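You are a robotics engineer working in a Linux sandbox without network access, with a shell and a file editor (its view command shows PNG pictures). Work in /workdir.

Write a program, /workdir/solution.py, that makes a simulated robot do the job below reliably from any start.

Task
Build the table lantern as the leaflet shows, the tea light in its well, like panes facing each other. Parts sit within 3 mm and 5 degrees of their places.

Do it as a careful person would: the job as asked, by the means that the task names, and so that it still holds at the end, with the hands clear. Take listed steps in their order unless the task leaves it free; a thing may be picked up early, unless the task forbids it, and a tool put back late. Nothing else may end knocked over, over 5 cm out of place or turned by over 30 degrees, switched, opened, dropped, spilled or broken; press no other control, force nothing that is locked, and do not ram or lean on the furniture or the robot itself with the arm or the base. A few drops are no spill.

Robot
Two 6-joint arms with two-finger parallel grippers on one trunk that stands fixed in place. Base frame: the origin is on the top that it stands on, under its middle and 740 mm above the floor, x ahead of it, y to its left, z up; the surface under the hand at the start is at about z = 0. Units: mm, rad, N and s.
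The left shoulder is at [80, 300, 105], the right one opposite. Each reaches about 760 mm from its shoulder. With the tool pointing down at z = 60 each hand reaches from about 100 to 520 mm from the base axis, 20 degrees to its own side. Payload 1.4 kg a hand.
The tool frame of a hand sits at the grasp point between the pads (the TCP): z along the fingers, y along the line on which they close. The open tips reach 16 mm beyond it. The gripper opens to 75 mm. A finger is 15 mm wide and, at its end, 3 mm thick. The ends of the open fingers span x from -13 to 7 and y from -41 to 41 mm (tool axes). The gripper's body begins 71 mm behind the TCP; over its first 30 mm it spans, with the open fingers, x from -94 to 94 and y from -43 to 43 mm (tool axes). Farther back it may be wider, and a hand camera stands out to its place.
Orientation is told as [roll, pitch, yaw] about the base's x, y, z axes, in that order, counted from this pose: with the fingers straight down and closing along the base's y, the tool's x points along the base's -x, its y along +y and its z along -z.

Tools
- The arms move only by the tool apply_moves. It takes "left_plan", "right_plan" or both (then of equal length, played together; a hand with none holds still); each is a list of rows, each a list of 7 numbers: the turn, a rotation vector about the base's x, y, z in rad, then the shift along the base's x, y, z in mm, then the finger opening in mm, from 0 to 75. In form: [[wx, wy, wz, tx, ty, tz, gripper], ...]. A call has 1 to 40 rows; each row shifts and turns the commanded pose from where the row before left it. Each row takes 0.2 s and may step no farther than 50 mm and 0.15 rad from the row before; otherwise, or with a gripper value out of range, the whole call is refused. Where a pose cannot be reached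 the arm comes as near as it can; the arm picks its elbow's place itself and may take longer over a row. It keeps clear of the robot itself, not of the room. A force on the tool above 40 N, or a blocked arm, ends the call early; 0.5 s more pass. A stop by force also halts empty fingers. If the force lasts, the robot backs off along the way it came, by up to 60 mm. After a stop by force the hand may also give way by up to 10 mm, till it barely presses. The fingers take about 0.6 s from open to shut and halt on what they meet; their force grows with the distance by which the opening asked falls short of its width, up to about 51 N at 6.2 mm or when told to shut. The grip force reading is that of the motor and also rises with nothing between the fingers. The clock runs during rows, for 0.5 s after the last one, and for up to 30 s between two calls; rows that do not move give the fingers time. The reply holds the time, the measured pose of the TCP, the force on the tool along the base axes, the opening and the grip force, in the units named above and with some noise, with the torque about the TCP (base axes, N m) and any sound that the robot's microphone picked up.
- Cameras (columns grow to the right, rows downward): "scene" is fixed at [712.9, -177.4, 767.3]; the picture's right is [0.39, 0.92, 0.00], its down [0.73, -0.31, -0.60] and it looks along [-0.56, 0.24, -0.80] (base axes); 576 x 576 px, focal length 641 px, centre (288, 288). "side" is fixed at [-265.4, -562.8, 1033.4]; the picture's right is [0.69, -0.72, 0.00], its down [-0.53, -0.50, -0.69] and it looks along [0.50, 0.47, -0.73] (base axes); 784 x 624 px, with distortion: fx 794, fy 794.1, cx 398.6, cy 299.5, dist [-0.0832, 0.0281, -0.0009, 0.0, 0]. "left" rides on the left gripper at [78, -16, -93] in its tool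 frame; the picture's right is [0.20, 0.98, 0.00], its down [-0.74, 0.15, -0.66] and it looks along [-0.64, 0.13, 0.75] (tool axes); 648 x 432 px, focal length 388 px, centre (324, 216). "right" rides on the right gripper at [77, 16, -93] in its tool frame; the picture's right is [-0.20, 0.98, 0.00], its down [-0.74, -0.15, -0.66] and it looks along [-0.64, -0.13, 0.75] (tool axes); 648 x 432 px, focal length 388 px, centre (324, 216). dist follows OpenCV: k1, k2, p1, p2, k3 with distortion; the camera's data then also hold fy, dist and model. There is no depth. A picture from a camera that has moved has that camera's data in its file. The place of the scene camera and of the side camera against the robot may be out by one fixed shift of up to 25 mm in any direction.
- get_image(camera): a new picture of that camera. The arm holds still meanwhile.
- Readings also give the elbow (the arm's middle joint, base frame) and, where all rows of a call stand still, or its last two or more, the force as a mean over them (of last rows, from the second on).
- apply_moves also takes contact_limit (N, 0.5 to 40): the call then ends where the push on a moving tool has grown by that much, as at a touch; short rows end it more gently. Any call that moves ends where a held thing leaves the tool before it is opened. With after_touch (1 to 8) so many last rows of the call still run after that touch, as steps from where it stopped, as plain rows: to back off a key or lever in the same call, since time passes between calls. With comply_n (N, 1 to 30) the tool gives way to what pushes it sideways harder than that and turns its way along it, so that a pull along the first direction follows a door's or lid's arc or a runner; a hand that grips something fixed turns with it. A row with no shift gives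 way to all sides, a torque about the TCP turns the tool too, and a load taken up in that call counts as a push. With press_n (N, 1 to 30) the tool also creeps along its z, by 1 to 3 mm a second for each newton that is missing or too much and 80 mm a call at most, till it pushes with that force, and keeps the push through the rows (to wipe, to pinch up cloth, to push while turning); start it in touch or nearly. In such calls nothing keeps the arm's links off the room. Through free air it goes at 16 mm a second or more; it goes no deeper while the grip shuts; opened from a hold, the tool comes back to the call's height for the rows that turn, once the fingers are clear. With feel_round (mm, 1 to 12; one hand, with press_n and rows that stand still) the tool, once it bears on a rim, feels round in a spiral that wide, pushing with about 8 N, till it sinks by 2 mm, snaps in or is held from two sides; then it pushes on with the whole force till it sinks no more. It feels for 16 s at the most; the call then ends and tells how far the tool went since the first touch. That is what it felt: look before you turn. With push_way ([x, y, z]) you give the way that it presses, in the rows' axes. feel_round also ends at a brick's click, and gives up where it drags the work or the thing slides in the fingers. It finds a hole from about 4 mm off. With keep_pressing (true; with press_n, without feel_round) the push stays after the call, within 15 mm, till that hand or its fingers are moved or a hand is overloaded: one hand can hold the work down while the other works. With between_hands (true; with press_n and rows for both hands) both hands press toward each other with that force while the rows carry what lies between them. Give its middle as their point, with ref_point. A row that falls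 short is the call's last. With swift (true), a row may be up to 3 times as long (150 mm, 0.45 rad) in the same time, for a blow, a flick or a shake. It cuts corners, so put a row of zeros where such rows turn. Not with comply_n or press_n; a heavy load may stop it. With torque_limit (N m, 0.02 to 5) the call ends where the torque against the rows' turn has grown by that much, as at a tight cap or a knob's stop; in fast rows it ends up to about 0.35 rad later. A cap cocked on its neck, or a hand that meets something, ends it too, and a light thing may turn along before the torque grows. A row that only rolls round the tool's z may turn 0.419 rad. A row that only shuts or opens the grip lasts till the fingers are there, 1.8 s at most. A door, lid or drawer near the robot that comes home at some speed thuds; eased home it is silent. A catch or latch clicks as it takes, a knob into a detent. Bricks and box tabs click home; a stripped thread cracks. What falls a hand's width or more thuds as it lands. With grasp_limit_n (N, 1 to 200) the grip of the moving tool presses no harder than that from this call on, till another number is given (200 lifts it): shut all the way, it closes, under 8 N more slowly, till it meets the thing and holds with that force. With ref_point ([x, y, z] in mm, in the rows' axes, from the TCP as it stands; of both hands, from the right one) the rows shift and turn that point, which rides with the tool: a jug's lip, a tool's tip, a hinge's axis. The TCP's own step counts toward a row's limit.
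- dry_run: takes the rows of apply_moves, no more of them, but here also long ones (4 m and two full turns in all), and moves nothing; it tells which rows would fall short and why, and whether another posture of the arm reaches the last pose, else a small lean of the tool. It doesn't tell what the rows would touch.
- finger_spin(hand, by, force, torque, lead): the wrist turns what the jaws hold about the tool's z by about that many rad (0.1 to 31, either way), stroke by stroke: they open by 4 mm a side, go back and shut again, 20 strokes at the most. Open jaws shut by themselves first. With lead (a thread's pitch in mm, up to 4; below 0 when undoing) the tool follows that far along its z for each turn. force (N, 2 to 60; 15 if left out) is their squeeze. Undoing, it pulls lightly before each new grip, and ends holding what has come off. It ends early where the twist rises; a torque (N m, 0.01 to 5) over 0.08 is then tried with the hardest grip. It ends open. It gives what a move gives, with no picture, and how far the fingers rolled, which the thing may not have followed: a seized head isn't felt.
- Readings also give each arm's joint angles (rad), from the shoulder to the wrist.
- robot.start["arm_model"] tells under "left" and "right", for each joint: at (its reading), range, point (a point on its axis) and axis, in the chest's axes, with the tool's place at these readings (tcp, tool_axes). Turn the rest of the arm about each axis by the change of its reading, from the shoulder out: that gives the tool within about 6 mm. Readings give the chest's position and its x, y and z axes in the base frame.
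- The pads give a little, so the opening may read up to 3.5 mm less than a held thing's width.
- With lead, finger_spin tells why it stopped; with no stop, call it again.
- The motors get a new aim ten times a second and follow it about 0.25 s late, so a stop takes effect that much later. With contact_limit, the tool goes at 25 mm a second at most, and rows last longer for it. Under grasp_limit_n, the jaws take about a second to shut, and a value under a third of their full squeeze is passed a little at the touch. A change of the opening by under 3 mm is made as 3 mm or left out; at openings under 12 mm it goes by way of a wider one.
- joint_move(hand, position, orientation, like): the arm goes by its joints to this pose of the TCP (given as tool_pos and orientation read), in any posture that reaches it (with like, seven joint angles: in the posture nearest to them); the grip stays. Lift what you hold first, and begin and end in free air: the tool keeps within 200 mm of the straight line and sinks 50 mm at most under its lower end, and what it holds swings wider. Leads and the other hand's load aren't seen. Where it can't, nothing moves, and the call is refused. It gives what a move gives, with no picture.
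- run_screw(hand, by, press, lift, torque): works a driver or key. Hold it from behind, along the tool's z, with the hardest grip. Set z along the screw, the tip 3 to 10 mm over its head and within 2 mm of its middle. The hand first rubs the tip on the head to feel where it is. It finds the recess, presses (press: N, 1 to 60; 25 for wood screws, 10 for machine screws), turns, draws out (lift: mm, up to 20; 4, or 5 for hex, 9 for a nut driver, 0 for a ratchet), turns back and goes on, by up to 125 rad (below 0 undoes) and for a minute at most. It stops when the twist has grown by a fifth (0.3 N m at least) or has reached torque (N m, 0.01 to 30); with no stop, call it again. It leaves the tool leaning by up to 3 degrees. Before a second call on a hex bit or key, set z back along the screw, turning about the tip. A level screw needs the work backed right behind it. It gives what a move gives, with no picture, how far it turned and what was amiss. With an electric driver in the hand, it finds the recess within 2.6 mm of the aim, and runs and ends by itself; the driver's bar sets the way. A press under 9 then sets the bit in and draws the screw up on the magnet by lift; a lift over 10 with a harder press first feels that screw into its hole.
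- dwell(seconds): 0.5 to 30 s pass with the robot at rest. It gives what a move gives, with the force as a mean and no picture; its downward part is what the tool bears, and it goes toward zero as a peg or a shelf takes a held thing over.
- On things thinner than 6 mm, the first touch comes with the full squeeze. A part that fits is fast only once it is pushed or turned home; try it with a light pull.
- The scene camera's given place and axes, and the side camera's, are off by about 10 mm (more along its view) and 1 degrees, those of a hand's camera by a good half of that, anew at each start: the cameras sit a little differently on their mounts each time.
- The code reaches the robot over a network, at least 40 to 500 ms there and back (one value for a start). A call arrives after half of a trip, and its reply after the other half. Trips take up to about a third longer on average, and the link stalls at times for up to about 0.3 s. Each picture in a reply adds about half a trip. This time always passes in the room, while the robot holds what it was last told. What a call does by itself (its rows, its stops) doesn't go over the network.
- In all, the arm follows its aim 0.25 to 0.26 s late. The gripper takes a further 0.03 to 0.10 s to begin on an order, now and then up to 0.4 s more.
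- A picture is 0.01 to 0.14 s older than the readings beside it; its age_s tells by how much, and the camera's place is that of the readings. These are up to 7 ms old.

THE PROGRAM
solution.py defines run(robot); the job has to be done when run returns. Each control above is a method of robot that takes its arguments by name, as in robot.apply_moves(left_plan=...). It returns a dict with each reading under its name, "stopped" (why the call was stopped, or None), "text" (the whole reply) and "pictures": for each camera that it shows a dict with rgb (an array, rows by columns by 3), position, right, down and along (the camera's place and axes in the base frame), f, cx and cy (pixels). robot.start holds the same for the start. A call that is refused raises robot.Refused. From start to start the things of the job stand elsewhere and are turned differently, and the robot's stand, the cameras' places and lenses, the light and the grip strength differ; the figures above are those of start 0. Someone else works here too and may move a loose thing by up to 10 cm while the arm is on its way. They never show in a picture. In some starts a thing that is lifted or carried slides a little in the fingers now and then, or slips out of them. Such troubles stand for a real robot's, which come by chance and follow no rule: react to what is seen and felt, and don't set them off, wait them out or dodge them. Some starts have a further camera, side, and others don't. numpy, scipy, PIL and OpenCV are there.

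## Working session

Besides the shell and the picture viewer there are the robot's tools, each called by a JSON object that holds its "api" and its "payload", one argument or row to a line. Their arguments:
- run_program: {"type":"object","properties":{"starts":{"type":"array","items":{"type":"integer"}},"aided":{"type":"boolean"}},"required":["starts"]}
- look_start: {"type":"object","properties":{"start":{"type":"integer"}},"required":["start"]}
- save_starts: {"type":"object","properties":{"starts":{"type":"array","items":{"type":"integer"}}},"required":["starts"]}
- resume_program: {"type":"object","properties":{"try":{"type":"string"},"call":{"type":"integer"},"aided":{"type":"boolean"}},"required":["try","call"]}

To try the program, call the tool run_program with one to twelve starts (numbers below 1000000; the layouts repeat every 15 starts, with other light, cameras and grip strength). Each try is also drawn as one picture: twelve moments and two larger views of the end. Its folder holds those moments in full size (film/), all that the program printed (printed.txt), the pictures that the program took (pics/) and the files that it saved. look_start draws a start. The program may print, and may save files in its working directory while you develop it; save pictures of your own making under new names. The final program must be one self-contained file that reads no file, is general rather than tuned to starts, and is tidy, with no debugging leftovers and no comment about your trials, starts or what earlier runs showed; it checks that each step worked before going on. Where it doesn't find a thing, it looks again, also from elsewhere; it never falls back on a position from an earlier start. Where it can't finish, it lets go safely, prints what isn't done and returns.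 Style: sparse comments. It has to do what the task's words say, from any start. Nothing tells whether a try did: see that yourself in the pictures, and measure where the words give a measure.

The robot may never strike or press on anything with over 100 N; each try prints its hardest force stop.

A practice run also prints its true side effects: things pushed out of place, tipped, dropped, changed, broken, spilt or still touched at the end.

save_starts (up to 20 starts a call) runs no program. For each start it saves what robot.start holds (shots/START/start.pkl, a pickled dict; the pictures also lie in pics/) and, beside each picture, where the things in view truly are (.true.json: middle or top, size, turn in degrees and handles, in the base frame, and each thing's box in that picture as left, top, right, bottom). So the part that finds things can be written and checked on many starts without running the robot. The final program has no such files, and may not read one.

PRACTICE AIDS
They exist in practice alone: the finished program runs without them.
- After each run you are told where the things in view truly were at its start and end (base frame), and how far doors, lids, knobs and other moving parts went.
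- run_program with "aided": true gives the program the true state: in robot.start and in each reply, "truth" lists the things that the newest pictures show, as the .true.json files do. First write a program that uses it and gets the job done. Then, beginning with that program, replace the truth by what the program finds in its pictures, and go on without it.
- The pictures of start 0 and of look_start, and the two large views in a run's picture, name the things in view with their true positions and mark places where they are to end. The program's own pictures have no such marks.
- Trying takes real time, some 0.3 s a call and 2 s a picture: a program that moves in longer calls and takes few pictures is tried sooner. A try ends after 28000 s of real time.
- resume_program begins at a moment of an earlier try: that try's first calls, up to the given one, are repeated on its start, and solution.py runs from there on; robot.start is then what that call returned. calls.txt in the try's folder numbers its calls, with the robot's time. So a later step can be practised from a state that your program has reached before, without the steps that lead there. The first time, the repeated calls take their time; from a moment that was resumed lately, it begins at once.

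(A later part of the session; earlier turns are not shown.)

```bash
cd /workdir/dev && cat src/k_build.py; cat debug.py p6.py; cat build.sh res.sh lg.sh ev.sh
```

```text
# ---------------------------------------------------------------- building

IN_FINGERS = spread((0.5, 6, 0.5), (4, 0.3, 5))
PADS_KNOW = np.linalg.inv(spread((0.5, 90, 0.5), (100, 0.3, 100)))
IN_SEAT = spread((2.5, 2.5, 1.5), (3, 3, 4))
IN_SOCKET = spread((0.08, 0.08, 1.2), (0.2, 0.2, 0.2))
TRIES = 7
STEPS = [(LIGHT, WELL_DEPTH, [place(z=BASE_TOP - WELL_DEPTH)]),
         (POST, TENON, [place(*corner * PITCH, BASE_TOP - TENON) for corner in CORNERS]),
         (STAR, POST_LENGTH - TENON, [place(0, y, BASE_TOP) for y in (-PITCH, PITCH)]),
         (HEART, POST_LENGTH - TENON, [place(x, 0, BASE_TOP, np.pi / 2) for x in (-PITCH, PITCH)]),
         (FRAME, TENON, [place(z=SHOULDER)]),
         (ROOF, PLUG, [place(z=SHOULDER + FRAME_HEIGHT - PLUG)])]


class Builder(Planner):
    def holder(self, part):
        return next((arm for arm in self.arms if part.parent is arm.hand), None)

    def make_way(self, arm, Q):
        """Parks the other arm if it is where this one is going."""
        other = self.other(arm)
        if apart(self.balls(arm, Q, self.hand(arm)), self.balls(other, other.q, self.hand(other))) < 2 * MARGIN:
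            self.park(other)

    def reach(self, arm, target, eyes, watch):
        """Takes the hand to a pose that goes with a part, with a halt on the way to see that nothing has moved."""
        for short in (130, 0):
            goal = target()
            self.space(arm).travel(arm.solve(goal), short)
            for eye in eyes:
                if eye is arm or eye.lens.shows(apply(inv(eye.camera.pose()), self.base.middle()), -60):
                    self.look(eye, watch)
            if any(part.missing() for part in watch if part) or distance(goal, target()) > 12:
                raise Failed("something isn't where it was")

    def take(self, arm, part, grip):
        """Shuts the fingers on a part."""
        kind = part.kind
        arm.fingers(kind.opening)
        self.reach(arm, lambda: part.pose() @ grip @ BACK, [arm], [part])
        goal = part.pose() @ grip
        arm.glide(goal @ place(z=-16))
        self.look(arm, [part])
        if part.missing() or norm(between(goal, part.pose() @ grip)[3:]) > 8:
            arm.glide(arm.hand.pose() @ BACK)
            raise Failed(f"the {kind.name} isn't where it was")
        for _ in range(5):
            arm.glide(part.pose() @ grip, 4)
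            if (np.abs(between(part.pose() @ grip, arm.hand.pose())[3:]) < (1.2, 0.6, 1)).all():
                break
        if distance(part.pose() @ grip, arm.hand.pose()) < 5:
            arm.relax()
            arm.fingers(0.0, grasp_limit_n=kind.force)
        if not kind.fills(arm.gap):
            arm.fingers(arm.opening or min(max(kind.opening, arm.gap + 12), OPEN))
            arm.glide(arm.hand.pose() @ BACK)
            self.look(arm, [part])
            raise Failed(f"the fingers missed the {kind.name}")
        part.root().offset.loosen(part.root().unrest * 0.1 ** 2)
        part.move_to(arm.hand)
        part.unrest = in_axes(IN_FINGERS, part.offset.value)
        part.offset.loosen(in_axes(spread((3, 1.5, 3), (1, 2, 1)), part.offset.value))
        # The pads square and centre the part between them.
        held, H = part.seen_from(arm.hand)
        self.belief.fuse(adjoint(held) @ H, PADS_KNOW, -PADS_KNOW @ between(place(), held @ grip))

    def check_hold(self, arm, part):
        if not part.kind.fills(arm.gap):
            raise Failed(f"the {part.kind.name} has left the fingers")
        part.offset.loosen(part.unrest * 0.05 ** 2)
        self.look(arm, [part])
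        if part.lost:
            raise Failed(f"the {part.kind.name} has shifted in the fingers")

    def lift(self, arm, part, seat):
        """Draws a part straight out of a seat, if it is in it."""
        for _ in range(3):
            if seat.offset_of(part)[0] < 40 and seat.way_out(part) > 8:
                arm.glide(place(z=seat.way_out(part)) @ arm.hand.pose(), 5)
                self.check_hold(arm, part)

    def hand_over(self, giver, part, q, grip):
        taker = self.other(giver)
        self.make_way(giver, q)
        self.space(giver).travel(q)
        self.check_hold(giver, part)
        self.take(taker, part, grip)
        giver.fingers(part.kind.opening)
        giver.glide(giver.hand.pose() @ BACK)
        self.check_hold(taker, part)
        return taker

    def square_posts(self, touched=False):
        """A post gives way while it is touched, and stands square on its shoulders again afterwards."""
        for post in self.parts:
            if post.kind is POST and post.done:
                post.offset.reset(post.seat.offset, IN_SOCKET + touched * spread((0.6, 0.6, 1), 0))

    def insert(self, arm, part, seat, low):
        """Lines the part up over its seat and lowers it to a height; where it catches, lifts it and tries anew."""
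        eye, mouth = self.other(arm), seat.mouth

        def steer(height, aside):
            arm.glide(place(*aside, height) @ seat.pose() @ inv(part.offset.value), 4)
            return seat.offset_of(part)

        def watch():
            self.square_posts(seat.offset_of(part)[1] < mouth and part.kind in (STAR, HEART, FRAME))
            self.look(eye, [seat.body, part])
            self.check_hold(arm, part)
            if seat.body and seat.body.lost or seat.offset_of(part)[0] > 20:
                raise Failed(f"the {part.kind.name} isn't over its seat")
            return seat.offset_of(part)

        start = mouth + 3.5
        for attempt in range(8):
            aside = RNG.normal(0, 0.15 * attempt, 2)
            for k in range(8):
                miss, height = steer(start, aside)
                if k in (0, 2):
                    miss, height = watch()
                if k and miss < 0.9 + norm(aside) and abs(height - start) < 2:
                    break
            stalls = 0
            while stalls < 2 and height > (low + 1.5 if low else -0.5):
                step = 5 if height > mouth - 22 else np.clip((height - low) / 2, 5, 18)
                before, height = height, steer(max(height - step, low or -2.0), aside * (height > mouth - 14))[1]
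                stalls = stalls + 1 if before - height < 0.7 else 0
            seat.jolt(0.1)
            arm.unsettle(0.3)
            height = watch()[1]
            if height < low + (max(2.5, 0.3 * mouth) if attempt else 1.8):
                return
            start = min(height + 8 + 2 * attempt, mouth + 3.5)
        raise Failed(f"the {part.kind.name} doesn't go in")

    def release(self, arm, part, seat):
        arm.relax()
        arm.fingers(part.kind.opening)
        self.leave(part, seat)
        arm.glide(arm.hand.pose() @ BACK)
        self.square_posts()

    def leave(self, part, seat):
        """The part is out of the fingers, and sinks into this seat."""
        part.move_to(seat.body)
        part.seat, part.unrest = seat, IN_SEAT
        part.offset.loosen(IN_SEAT * 0.2 ** 2 + spread(0, UP * seat.offset_of(part)[1]))
        part.offset.value[2, 3] = seat.offset[2, 3]
        seat.jolt(0.05)

    def deliver(self, arm, part, seat):
        kind = part.kind
        meeting = self.plan(arm, part, inv(part.offset.value)[None], np.zeros(1), seat)[2]
        if meeting:
            arm = self.hand_over(arm, part, *meeting)
        eye, grip = self.other(arm), inv(part.offset.value)
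        merit = self.seat_merits(arm, part, seat, grip)
        if merit.max() == -np.inf:
            raise BadHold(f"the {kind.name} can't be seated as it is held")
        slide, turn, _ = np.unravel_index(merit.argmax(), merit.shape)
        seat = Seat(seat.body, seat.offset @ kind.turns[turn], seat.mouth)
        stages = [place(z=z) @ seat.pose() for z in (0, seat.mouth, seat.mouth + HOVER)]
        Q = arm.solve(stages @ grip)
        self.make_way(arm, Q)
        self.reach(arm, lambda: place(z=seat.mouth + HOVER) @ seat.pose() @ inv(part.offset.value),
                   [eye, arm], [seat.body, part])
        foot = apply(stages[1], lattice(kind.shape.points.max(0) * [1, 1, 0] + [0, 0, 6], 25) + UP * 7)
        blockers = self.blockers(part, arm, Q[1])
        eye.fingers(OPEN)
        self.view(eye, foot, 200, 30, (stages[1] - arm.camera.pose())[:3, 3], blockers,
                  [self.balls(arm, Q, self.hand(arm)) + [0, 0, 0, 10]])
        for camera in (eye, arm):
            self.look(camera, [seat.body, part])
        self.insert(arm, part, seat, SLIDES[slide])
        self.release(arm, part, seat)
        for camera in (arm, eye):
            self.look(camera, [part])

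    def seated(self, part):
        """Whether the part sits in its place in the lantern; in doubt, it is looked at from elsewhere."""
        for arm in self.arms:
            if part.seat.body is not self.base or not part.missing() and part.seat.holds(part):
                break
            part.offset.loosen(IN_SEAT * 0.3 ** 2)
            self.scan(arm, part.middle(), [part])
        return part.seat.body is self.base and not part.missing() and part.seat.holds(part)

    def fill(self, part, seat):
        """Takes a part from wherever it is to its seat."""
        self.find([part, self.base])
        if not part.held():
            if self.seated(part):
                return
            arm, grip = self.choose(part, seat)
            tool = part.pose() @ grip
            self.make_way(arm, arm.solve(np.array([tool, place(z=part.seat.way_out(part) + 60) @ tool])))
            self.take(arm, part, grip)
        for through in (part.seat, seat):
            self.lift(self.holder(part), part, through)
        self.find([part])
        try:
            if not part.kind.is_firm(inv(part.offset.value)):
                raise BadHold(f"the {part.kind.name} hangs by its edge")
            self.deliver(self.holder(part), part, seat)
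        except BadHold:
            self.deliver(self.holder(part), part, part.seat)
            raise
        if not self.seated(part):
            raise Failed(f"the {part.kind.name} isn't seated")

    def recover(self, part, seat):
        """A part that has left the fingers is looked for below where it was."""
        arm = self.holder(part)
        if arm:
            with contextlib.suppress(Failed):
                arm.relax()
            if not part.kind.fills(arm.gap):
                below = min(part.seat, seat, key=lambda seat: norm((seat.pose() - part.pose())[:2, 3]))
                if norm((below.pose() - part.pose())[:2, 3]) > 15:
                    below = Seat(None, place(*part.middle()[:2]), 0)
                self.leave(part, below)
                part.lost = True
                with contextlib.suppress(Failed):
                    arm.fingers(part.kind.opening)
                    arm.glide(arm.hand.pose() @ BACK)

    def pair_up(self):
        """Each part with its seat, in the leaflet's order: near parts first, into the far seats."""
        for kind, mouth, offsets in STEPS:
            parts = [part for part in self.parts if part.kind is kind]
            foot = min((arm.chain.foot for arm in self.arms), key=lambda foot: norm(foot - parts[0].middle()))
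            seats = [Seat(self.base, offset, mouth) for offset in offsets]
            yield from zip(sorted(parts, key=lambda part: norm(part.middle() - foot)),
                           sorted(seats, key=lambda seat: -norm(seat.pose()[:3, 3] - foot)))

    def build(self):
        self.survey()
        jobs, failures = dict(self.pair_up()), []
        while part := next((part for part in jobs if not part.done), None):
            try:
                self.fill(part, jobs[part])
                part.done = True
                self.square_posts()
            except Failed:
                self.recover(part, jobs[part])
                failures.append(part)
                if failures.count(part) == TRIES:
                    raise

    def finish(self):
        """Puts down what is still held, takes both hands away and tells what isn't done."""
        for part in self.parts:
            if arm := self.holder(part):
                with contextlib.suppress(Failed):
                    self.deliver(arm, part, part.seat)
        for arm in self.arms * 2:
            with contextlib.suppress(Failed):
                self.park(arm)
        left = [part.kind.name for part in self.parts if part.kind.width and not part.done]
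        print("Not in place: " + ", ".join(left) if left else "The lantern is built.")


# ---- development only
import pickle, time, os, traceback
np.set_printoptions(precision=2, suppress=True, linewidth=220)
U6 = np.r_[[DEG] * 3, 1, 1, 1]
TN = {'lantern base': 'base', 'top frame': 'top frame', 'lantern roof': 'roof', 'post holder': 'post holder', 'pane holder': 'pane holder', 'battery tea light': 'tea light', 'grooved post': 'post', 'star pane': 'star pane', 'heart pane': 'heart pane'}
class DBG:
    jobs = None; n = 0; calls = 0; clock = 0; truth = None; t0 = time.time(); f = None; world = None
def log(*a):
    if DBG.f is None: DBG.f = open('log.txt', 'w'); os.makedirs('ov', exist_ok=True)
    print('[%d %.0fs]' % (DBG.calls, DBG.clock), *a, file=DBG.f, flush=True)
class Tap:
    def __init__(s, robot): s.robot = robot; s.start = robot.start; s.Refused = robot.Refused
    def __getattr__(s, name):
        def f(**kw):
            r = getattr(s.robot, name)(**kw); DBG.calls += 1; DBG.clock = r.get('clock', DBG.clock); DBG.last = r
            if name == 'get_image':
                DBG.truth = r.get('truth'); os.makedirs('st', exist_ok=True)
                pickle.dump({k: dict(p, truth=DBG.truth, rgb=cv2.imencode('.png', np.asarray(p['rgb']))[1]) for k, p in r['pictures'].items()}, open('st/p%03d.pkl' % DBG.calls, 'wb'))
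            else:
                odd = {k: v for k, v in r.items() if not k.startswith(('left_', 'right_', 'chest')) and 'joints allow' not in k and not k.startswith(('stops so', 'stopped in', 'head pan')) and k not in ('clock', 'text', 'pictures', 'truth') and v}
                if odd: log('REPLY', odd)
            return r
        return f
def wrap(cls, name, after=None, before=None):
    g = getattr(cls, name)
    def f(self, *a, **k):
        c = before(self, *a, **k) if before else None
        try: r = g(self, *a, **k)
        except Failed as e:
            if not hasattr(e, 'told'): e.told = 1; log('  FAILED in', name, e)
            raise
        if after: after(self, r, c, *a, **k)
        return r
    setattr(cls, name, f)
def _vinit(v, r, c, *a): v.ms = {}; v.notes = []; DBG.view = v
wrap(View, '__init__', _vinit)
wrap(View, 'match', lambda v, r, c, part, *a: v.ms.setdefault(part, r))
def _fuse0(v, body, m):
    v.ms[body] = m; T, H = body.seen_from(v.arm.camera); d = between(T, m.T)
    S = H @ v.belief.cov @ H.T + spread(.06, .12); chi = d @ np.linalg.solve(np.eye(6) + m.info @ S, m.info @ d)
    nm = body.kind.name[:6] if hasattr(body, 'kind') else 'fingers'
    v.notes.append('%s %.2f/%d' % (nm, m.share, m.size) + (' chi%d %s' % (chi, (d / U6).round(1)) if chi > 20 else ''))
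wrap(View, 'fuse', None, _fuse0)
def _look(w, r, c, arm, wary=()):
    v = DBG.view; pic = v.picture; sc = 2
    im = cv2.resize(np.clip(255 * (pic.rgb[..., ::-1] / 255) ** .8, 0, 255).astype('uint8'), None, fx=sc, fy=sc, interpolation=cv2.INTER_CUBIC)
    for m in v.ms.values():
        if not hasattr(m, 'edges'): continue
        e = m.edges
        for u, a, l, f in zip(pic.project(apply(m.T, e.P)), e.along, e.length, m.fit):
            q = [tuple((((u + s * a * min(l, 30) * .25) + .5) * sc * 16 - 8).astype(int).tolist()) for s in (-1, 1)]
            cv2.line(im, *q, (0, 255, 0) if f > .4 else (255, 255, 0) if f > .15 else (0, 0, 255), 1, cv2.LINE_AA, 4)
    bad = ['!%s %.2f/%d' % (p.kind.name[:6], m.share, m.size) for p, m in v.ms.items() if hasattr(p, 'kind') and m.size > 6 and m.share < .55]
    log('look', arm.side, '; '.join(v.notes + bad), 'LOST:' * any(p.lost for p in w.parts), *[p.kind.name for p in w.parts if p.lost])
    cv2.imwrite('ov/%03d.jpg' % DBG.calls, im)
wrap(World, 'look', _look)
def _trav0(s, goal, *a): return time.time(), DBG.clock
wrap(Space, 'travel', lambda s, r, c, goal, *a: log('travel', s.arm.side, s.arm.hand.pose()[:3, 3].round(), 'q', goal, 'lead', (s.arm.lead() * 1000).round(), 'rt %.1f dt %.1f' % (time.time() - c[0], DBG.clock - c[1])), _trav0)
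wrap(World, 'view')
def _gl(arm, r, c, goal, *a, **k):
    T = arm.hand.pose(); log('  glide', arm.side, 'z %.1f' % T[2, 3], 'err', (T - goal)[:3, 3].round(1), (rotvec(T[:3, :3] @ goal[:3, :3].T) / DEG).round(1), 'lead', (arm.lead() * 1000).round(), 'F', DBG.last.get(arm.side + '_force'), 'gap', arm.gap)
wrap(Arm, 'glide', _gl)
wrap(Arm, 'fingers', lambda arm, r, c, o, **k: log('fingers', arm.side, o, '->', arm.gap, DBG.last.get(arm.side + '_grasp_force'), 'moved', (arm.hand.pose() - c[0])[:3, 3].round(1)) if c[1] != DBG.calls else 0, lambda arm, *a, **k: (arm.hand.pose(), DBG.calls))
def dump(w):
    for p in w.parts:
        T = p.pose(); H = p.slope(); log('   ', p.kind.name, p.middle().round(1), 'yaw %.1f tilt %.1f' % (yaw_of(T) / DEG, tilt_of(T) / DEG), 'lost' * bool(p.lost))
    for a in w.arms: log('   ', a.side, (a.joints.value.reshape(4, 6) / DEG).round(2).tolist(), between(place(*a.chain.foot), a.stand.pose()) / U6)
def state(w):
    bodies = w.parts + [a.hand for a in w.arms]
    return dict(cov=w.belief.cov.copy(), values=[u.value.copy() for u in w.belief.unknowns], far=w.far_side, jobs=DBG.jobs, floor=w.floor,
        parts=[(p.kind.name, bodies.index(p.parent) if p.parent else None, {k: v if k != 'seat' else (v.body and bodies.index(v.body), v.offset, v.mouth) for k, v in vars(p).items() if k not in ('kind', 'parent', 'belief', 'offset', 'tried')}) for p in w.parts],
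        arms=[{k: v for k, v in vars(a).items() if isinstance(v, (np.ndarray, float, int))} for a in w.arms])
def restore(w, s):
    bodies = w.parts + [a.hand for a in w.arms]; kinds = {k.name: k for k in globals().values() if isinstance(k, Kind)}
    w.belief.cov = s['cov'].copy(); w.far_side = s['far']; DBG.jobs = s['jobs']; w.floor = s['floor']
    for u, v in zip(w.belief.unknowns, s['values']): u.value = v
    for p, (k, i, d) in zip(w.parts, s['parts']): p.kind = kinds[k]; p.parent = None if i is None else bodies[i]; vars(p).update(d); p.seat = Seat(p.seat[0] and bodies[p.seat[0]], *p.seat[1:])
    for a, d in zip(w.arms, s['arms']): vars(a).update(d)
def _save(w, *a, **k):
    os.makedirs('st', exist_ok=True); pickle.dump(state(w), open('st/%03d.pkl' % (DBG.calls + 1), 'wb'))
wrap(World, 'look', None, _save)
def _ch(w, r, c, part, seat):
    arm, g = r; T = part.pose() @ g
    log('CHOOSE', part.kind.name, arm.side, 'pad', apply(g, PAD).round(), 'lean %.0f' % (np.arccos(-T[2, 2]) / DEG), 'seat', seat.offset[:3, 3], 'rt %.1f' % (time.time() - c))
wrap(Planner, 'choose', _ch, lambda *a: time.time())
wrap(Builder, 'check_hold', lambda w, r, c, arm, part: log('  hold: pad', apply(inv(part.offset.value), PAD).round(1), 'up in tool', (np.arcsin(part.offset.value[:2, 2]) / DEG).round(1)))
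wrap(Builder, 'insert', lambda w, r, c, arm, part, seat, low: log('INSERTED', np.round(seat.offset_of(part), 1), 'low', low))
def _del(w, r, c, arm, part, seat): log('DELIVERED', part.kind.name, (between(part.seat.turned_like(part), part.pose()) / U6).round(1), 'BACK' * (seat.body is not w.base))
wrap(Builder, 'deliver', _del)
wrap(Builder, 'fill')
wrap(Builder, 'hand_over', None, lambda w, a, p, q, g: log('HANDOVER', q, apply(g, PAD).round()))
wrap(Builder, 'recover', lambda w, r, c, p, s: log('RECOVER', p.kind.name, 'held' * p.held(), 'lost' * bool(p.lost), truths(p.kind.name[-4:])))
def resumed(robot, run, call):
    import glob
    r, _, s = str(run).partition('.'); d = glob.glob('/workdir/runs/%03d_start%s' % (int(r), s or '*'))[0]
    tap = Tap(robot); tap.start = pickle.load(open(d + '/start.pkl', 'rb')); pickle.dump(tap.start, open('start.pkl', 'wb'))
    w = Builder(tap); restore(w, pickle.load(open(d + '/st/%03d.pkl' % (call + 1), 'rb'))); DBG.calls = call
    return w
def truths(*names):
    return [(t['name'][:9], t['centre'], t['yaw'], t['tilt']) for t in DBG.truth or [] if any(n in t['name'] for n in names)]
_pair = Builder.pair_up
def _pair_up(w):
    DBG.jobs = DBG.jobs or [(w.parts.index(p), s.offset, s.mouth) for p, s in _pair(w)]
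    return [(w.parts[i], Seat(w.base, T, m)) for i, T, m in DBG.jobs]
Builder.pair_up = _pair_up
def play(w):
    for step in (w.build, w.finish):
        try: step()
        except Exception: log(traceback.format_exc()); print(traceback.format_exc().splitlines()[-1])
    dump(w); print('rt %.0f' % (time.time() - DBG.t0))
def run(robot):
    pickle.dump(robot.start, open('start.pkl', 'wb'))
    play(Builder(Tap(robot)))
#!/bin/bash
cd /workdir/dev; cat src/[a-z]_*.py > lib.py; cat lib.py "$@" > ../solution.py; python3 -m py_compile ../solution.py
#!/bin/bash
# res.sh run.start call : call+1 must be a look
cd /workdir/dev; printf "def run(robot):\n    w = resumed(robot, '$1', $2); w.survey = lambda: 0; play(w)\n" > p7.py; ./build.sh debug.py p7.py
#!/bin/bash
# lg.sh run[.start] [from-call] [to-call] [grep -v pattern]
r=${1%.*}; s='*'; [[ $1 == *.* ]] && s=start${1#*.}
f=$(ls -d /workdir/runs/$(printf %03d $r)_$s | head -1)/log.txt
awk -v a=${2:-0} -v b=${3:-99999} '{ if (match($0,/^\[[0-9]+/)) c=substr($0,2,RLENGTH-1)+0; if (c>=a && c<=b) print }' $f | grep -v '^\[.*s\]     ' | grep -v '^    ' | grep -v "head pan" | grep -Ev "${4:-zzzz}" | sed 's/  */ /g; s/\[ /[/g; s/\. / /g; s/\.\]/]/g' | cut -c1-${W:-200} | head -${N:-70}
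#!/bin/bash
# ev.sh run : events of all starts
for d in /workdir/runs/$(printf %03d $1)_start*; do echo == ${d##*start}; grep -E "REPLY|FAILED|HANDOVER|BACK" $d/log.txt | grep -v 'head pan' | sed 's/  */ /g' | cut -c1-${W:-150} | head -${N:-14}; done
```

```bash
cd /workdir/dev && cat p8.py x0.py off.py t_find.py feas.py ed.py
```

```text
def run(robot):
    x = X(robot); w, arm, part = x.w, x.arm, x.part
    H = w.parts[4].pose(); n = H[:3, 1] * -np.sign(H[1, 1]); O = H[:3, 3] + n * 95
    def flat(p, d):  # middle, direction of top
        return place(*p[:2], yaw=np.arctan2(d[1], d[0]))
    arm.fingers(40.)
    def drag(goal):
        now = flat(part.middle(), part.pose()[:3, 2]); turn = between(now, goal)[2]
        R = tool_axes(-turn / 2, 0.); g = inv(now) @ pose(R, now[:3, 3] + UP * 18.8)
        w.space(arm).travel(arm.solve(place(z=25) @ now @ g)); w.look(arm, [part])
        x.go(place(z=-3) @ now @ g, 2); x.tell('pressed')
        x.go(place(z=-4) @ goal @ g); x.tell('dragged'); print('   want', goal[:2, 3], turn / DEG)
        D = arm.hand.pose() @ inv(g) @ inv(now); D = place(*D[:2, 3], yaw=yaw_of(D))
        part.offset.value = D @ part.offset.value; part.offset.loosen(part.unrest)
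        x.go(place(z=30) @ goal @ g); w.look(arm, [part]); w.find([part])
    drag(flat(O + n * 90, n)); drag(flat(O + n * 60, n))
    def T(theta, r, tilt):
        e = np.cross(UP, n); R = rot(e * tilt * DEG) @ tool_axes(np.arctan2(e[1], e[0]), 0.)
        s = -np.sign(R[:, 1] @ n); c, sn = np.cos(theta * DEG), np.sin(theta * DEG)
        return pose(R, O + n * (r * c + 1.5 * sn) + UP * r * sn - R @ [0.3, s * 22.5, 15.8])
    w.space(arm).travel(arm.solve(place(z=25) @ T(0, 122, -3))); w.look(arm, [part])
    r = (apply(part.pose(), [0, 0, 108]) - O) @ n + 5
    x.go(place(z=25) @ T(0, r, -3)); x.go(place(z=-1) @ T(0, r, -3), 2); x.tell('behind')
    x.go(place(z=-1) @ T(0, 104, -3), 1, 2); x.tell('pushed')
    for th in (6, 14, 24, 36, 48, 60, 72, 85):
        x.go(T(th, 104, th * .4), 1, 3); x.tell('arc%d' % th)
    x.go(T(87, 112, 34), 1, 2); x.tell('free')
    G = T(90, 90, 10); G[:3, 3] = O + n * 14 + UP * 98
    x.go(G, 1, 3); x.tell('over')
    arm.relax(); arm.fingers(0., grasp_limit_n=35); x.go(place(z=40) @ G); x.tell('up')
class X:
    def __init__(s, robot, run='26.13', call=278):
        s.w = w = resumed(robot, run, call); s.arm = w.arms[1]; s.robot = s.arm.robot
        s.part = next(p for p in w.parts if p.lost); w.look(s.arm); w.find([s.part]); s.n = 0
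    def tell(s, what):
        r = s.robot.get_image(camera='right'); m = s.part.middle()
        t = min((t for t in r['truth'] if t['name'].endswith('pane')), key=lambda t: norm(m - t['centre']), default=None)
        print(what, t and (t['centre'], t['yaw'], t['tilt'], t['foot_top_z']), 'gap', s.arm.gap, 'tips', s.tips().round(1).tolist(), 'F', DBG.last.get('right_force') or s.F)
        s.n += 1; cv2.imwrite('x%02d.jpg' % s.n, np.asarray(r['pictures']['right']['rgb'])[..., ::-1])
    def tips(s):
        return apply(s.arm.hand.pose(), [[0.3, k * s.arm.gap / 2, 15.8] for k in (-1, 1)])
    def go(s, T, n=1, step=4):
        for _ in range(n): s.arm.glide(T, step)
        s.F = DBG.last.get('right_force')
    def axes(s):
        T = s.part.pose(); A = [(k * T[:3, i], h) for i, h in ((0, 46), (2, 54)) for k in (-1, 1)]
        return max(A, key=lambda a: a[0][0]), max(A, key=lambda a: a[0][1])
exec(open('/workdir/dev/lib.py').read())
import os,sys,json,glob
os.makedirs('/tmp/off',exist_ok=True);sys.path.insert(0,'/workdir/dev');os.chdir('/tmp/off')
exec(open('/workdir/dev/debug.py').read())
from mont import mont
from common import load
def log(*a): print(*a)
os.makedirs('ov',exist_ok=True)
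def rundir(n):
    r,_,s=str(n).partition('.');return glob.glob('/workdir/runs/%03d_start%s'%(int(r),s or '*'))[0]
def picdata(run,call):
    d=rundir(run);calls=[l for l in open(d+'/calls.txt')]
    return pickle.load(open(d+'/st/p%03d.pkl'%call,'rb'))
class Fake:
    Refused=Exception
    def __init__(s,start): s.start=start
    def get_image(s,camera): return {'pictures':s.pics}
def world(run,call):
    d=rundir(run);r=Fake(pickle.load(open(d+'/start.pkl','rb')));w=Builder(r);restore(w,pickle.load(open(d+'/st/%03d.pkl'%call,'rb')))
    f=d+'/st/p%03d.pkl'%call
    if os.path.exists(f):
        r.pics=pickle.load(open(f,'rb'))
        for k,p in r.pics.items(): p['rgb']=cv2.imdecode(p['rgb'],1); w.eye=w.arms[HANDS.index(k)]
    return w
def zoom(w,v,part,centre,half,lines=(),size=420):
    T=inv(v.arm.camera.pose())@part.pose();pic=v.picture;C=apply(T,centre);c=pic.project(C);k=size/2/(half*pic.f/C[2])
    M=np.array([[k,0,size/2-k*c[0]],[0,k,size/2-k*c[1]]])
    im=cv2.warpAffine(np.clip(255*(pic.rgb[...,::-1]/255)**.8,0,255).astype('uint8'),M,(size,size),flags=cv2.INTER_CUBIC)
    for L,col in zip(lines,[(0,255,0),(255,0,0),(0,0,255),(255,255,0),(255,0,255)]):
        for u in pic.project(apply(T,L))*k+M[:,2]: cv2.circle(im,tuple((u*16).astype(int).tolist()),14,col,-1,cv2.LINE_AA,4)
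    return im
exec(open('/workdir/dev/why.py').read())
import sys
src=open('/workdir/dev/off.py').read()
exec(src.replace('lib.py',sys.argv[1]))
def log(*a): pass
from collections import Counter
res=Counter();tt=0
for run in sys.argv[2:]:
    d=rundir(run);fs=[int(os.path.basename(f)[:-4]) for f in sorted(glob.glob(d+'/st/[0-9]*.pkl'))]
    ref=[p.middle() for p in world(run,fs[8]).parts[:6]]
    for c in fs[:8]:
        w=world(run,c)
        for p in w.parts[:6]: p.lost=True;p.offset.value=place(z=-500)
        v=View(w,w.eye);t=time.time()
        for p in w.parts[:6]: v.search(p)
        tt+=time.time()-t
        for p,m in zip(w.parts,ref):
            if not p.lost:
                ok=norm(p.middle()-m)<45;res[p.kind.name+('' if ok else ' WRONG')]+=1
                if not ok: print(run,c,p.kind.name,p.middle().round(),m.round())
print(sys.argv[1],sorted(res.items()),round(tt))
exec(open('/workdir/dev/off.py').read())
def truth_world(n):
    start,truth=load(n);w=Builder(Fake(start));w.floor=-50.
    for a in w.arms:
        x,y,_=a.chain.foot;a.q=a.solve(pose(tool_axes(np.sign(y)*.4,.4),[x+290,1.4*y,240]))
    for t in truth:
        k=TN.get(t['name'])
        for p in w.parts[:6]:
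            if p.kind.name==k:
                p.offset.value=place(*t['centre'][:2],0,(t['yaw']+90)*DEG);p.lost=False
    for t in truth:
        if t['name'] in('star pane','heart pane'):
            min(w.parts[10:],key=lambda p:norm(p.middle()-t['centre'])).kind=STAR if 'star' in t['name'] else HEART
    w.find([])
    return w
if __name__=='__main__':
  log=lambda *a:0
  for n in map(int,sys.argv[1:]):
    w=truth_world(n);out=[];t0=time.time()
    def fill(part,seat):
        try:
            arm,grip=w.choose(part,seat);m=w.seat_merits(arm,part,seat,grip).max()
            d=lambda g:'%d,%d/%d'%(apply(g,PAD)[0]*np.sign(g[0,2]),apply(g,PAD)[2],np.arccos(-g[2,2])/DEG+.1)
            s='%s %s %s'%(part.kind.name[:3],arm.side[0],d(grip))
            _,_,mt=w.plan(arm,part,grip[None],np.zeros(1),seat)
            if mt:
                q,grip=mt;s+=' >> '+d(grip);arm=w.other(arm)
            m=w.seat_merits(arm,part,seat,grip)
            out.append(s+' %.1f'%m.max()+' DROP%d'%SLIDES[m.max((1,2)).argmax()]*bool(m.max((1,2)).argmax()))
        except Failed as e: out.append('**FAIL '+part.kind.name)
        part.parent=w.base;part.offset.value=seat.offset;part.seat=seat
    w.fill=fill;w.survey=lambda:0;w.park=lambda a:0
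    w.build();print(n,'%.0fs'%(time.time()-t0),' | '.join(out),flush=True)
def sub(f,a,b,n=1):
    p='/workdir/dev/'+(f if f.endswith('.py') else [x for x in __import__('glob').glob('src/%s_*.py'%f,root_dir='/workdir/dev')][0]);s=open(p).read()
    assert s.count(a)>=1 and (n==0 or s.count(a)==n),(f,a,s.count(a))
    open(p,'w').write(s.replace(a,b))
def cut(f,a,b,new):
    p='/workdir/dev/'+(f if f.endswith('.py') else [x for x in __import__('glob').glob('src/%s_*.py'%f,root_dir='/workdir/dev')][0]);s=open(p).read()
    i=s.index(a);j=s.index(b,i+1) if b else len(s)
    open(p,'w').write(s[:i]+new+s[j:])
```

```bash
cd /workdir/dev && nproc && ./build.sh debug.py p6.py && time (for i in 0 1 2 7; do python3 feas.py $i 2>&1 | tail -14 | cut -c1-160 & done; wait)
```

```text
2
7 13s tea l 0,12/10 -0.7 | pos l 0,88/25 -0.5 | pos l 0,88/25 -0.4 | pos l 0,88/25 -0.4 | pos l 0,88/25 -0.4 | sta r 16,95/48 -0.7 | sta r 16,89/36 -0.5 | hea r
2 17s tea r 0,12/10 -0.7 | pos l 0,88/25 -0.5 | pos l 0,88/25 -0.4 | pos l 0,88/25 -0.4 | pos l 0,88/25 -0.4 | sta r 16,89/42 -0.6 | sta r 16,89/36 -0.5 | hea r
0 18s tea r 0,12/10 -0.7 | pos l 0,88/35 -0.4 | pos l 0,88/25 -0.5 | pos l 0,88/25 -0.4 | pos l 0,88/25 -0.4 | sta r -32,81/48 >> 5,95/42 -0.7 | sta l 27,95/54 
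1 20s tea l 0,12/10 -0.7 | pos l 0,88/25 -0.4 | pos l 0,88/25 -0.4 | pos l 0,88/25 -0.4 | pos l 0,88/25 -0.4 | sta r -31,81/66 >> 5,89/30 -0.5 | sta r -31,81/60
real	0m20.432s
user	0m36.843s
sys	0m0.255s
```

```bash
cd /workdir/dev && (python3 feas.py 0 1 2 3 4 5 6 > /tmp/f1.txt & python3 feas.py 7 8 9 10 11 12 13 14 > /tmp/f2.txt; wait); cat /tmp/f1.txt /tmp/f2.txt | awk '{n=gsub(/FAIL/,"FAIL"); h=gsub(/>>/,">>"); d=gsub(/DROP/,"DROP"); print $1,$2,"fail",n,"handover",h,"drop",d}'; ./build.sh debug.py p6.py
```

```text
0 10s fail 0 handover 1 drop 0
1 11s fail 0 handover 2 drop 0
2 9s fail 0 handover 1 drop 0
3 9s fail 0 handover 0 drop 0
4 9s fail 0 handover 0 drop 1
5 8s fail 0 handover 0 drop 0
6 6s fail 0 handover 0 drop 1
7 7s fail 0 handover 1 drop 0
8 7s fail 0 handover 0 drop 1
9 7s fail 0 handover 0 drop 0
10 7s fail 0 handover 0 drop 0
11 12s fail 0 handover 0 drop 2
12 5s fail 0 handover 0 drop 0
13 8s fail 0 handover 0 drop 0
14 6s fail 0 handover 0 drop 0
```

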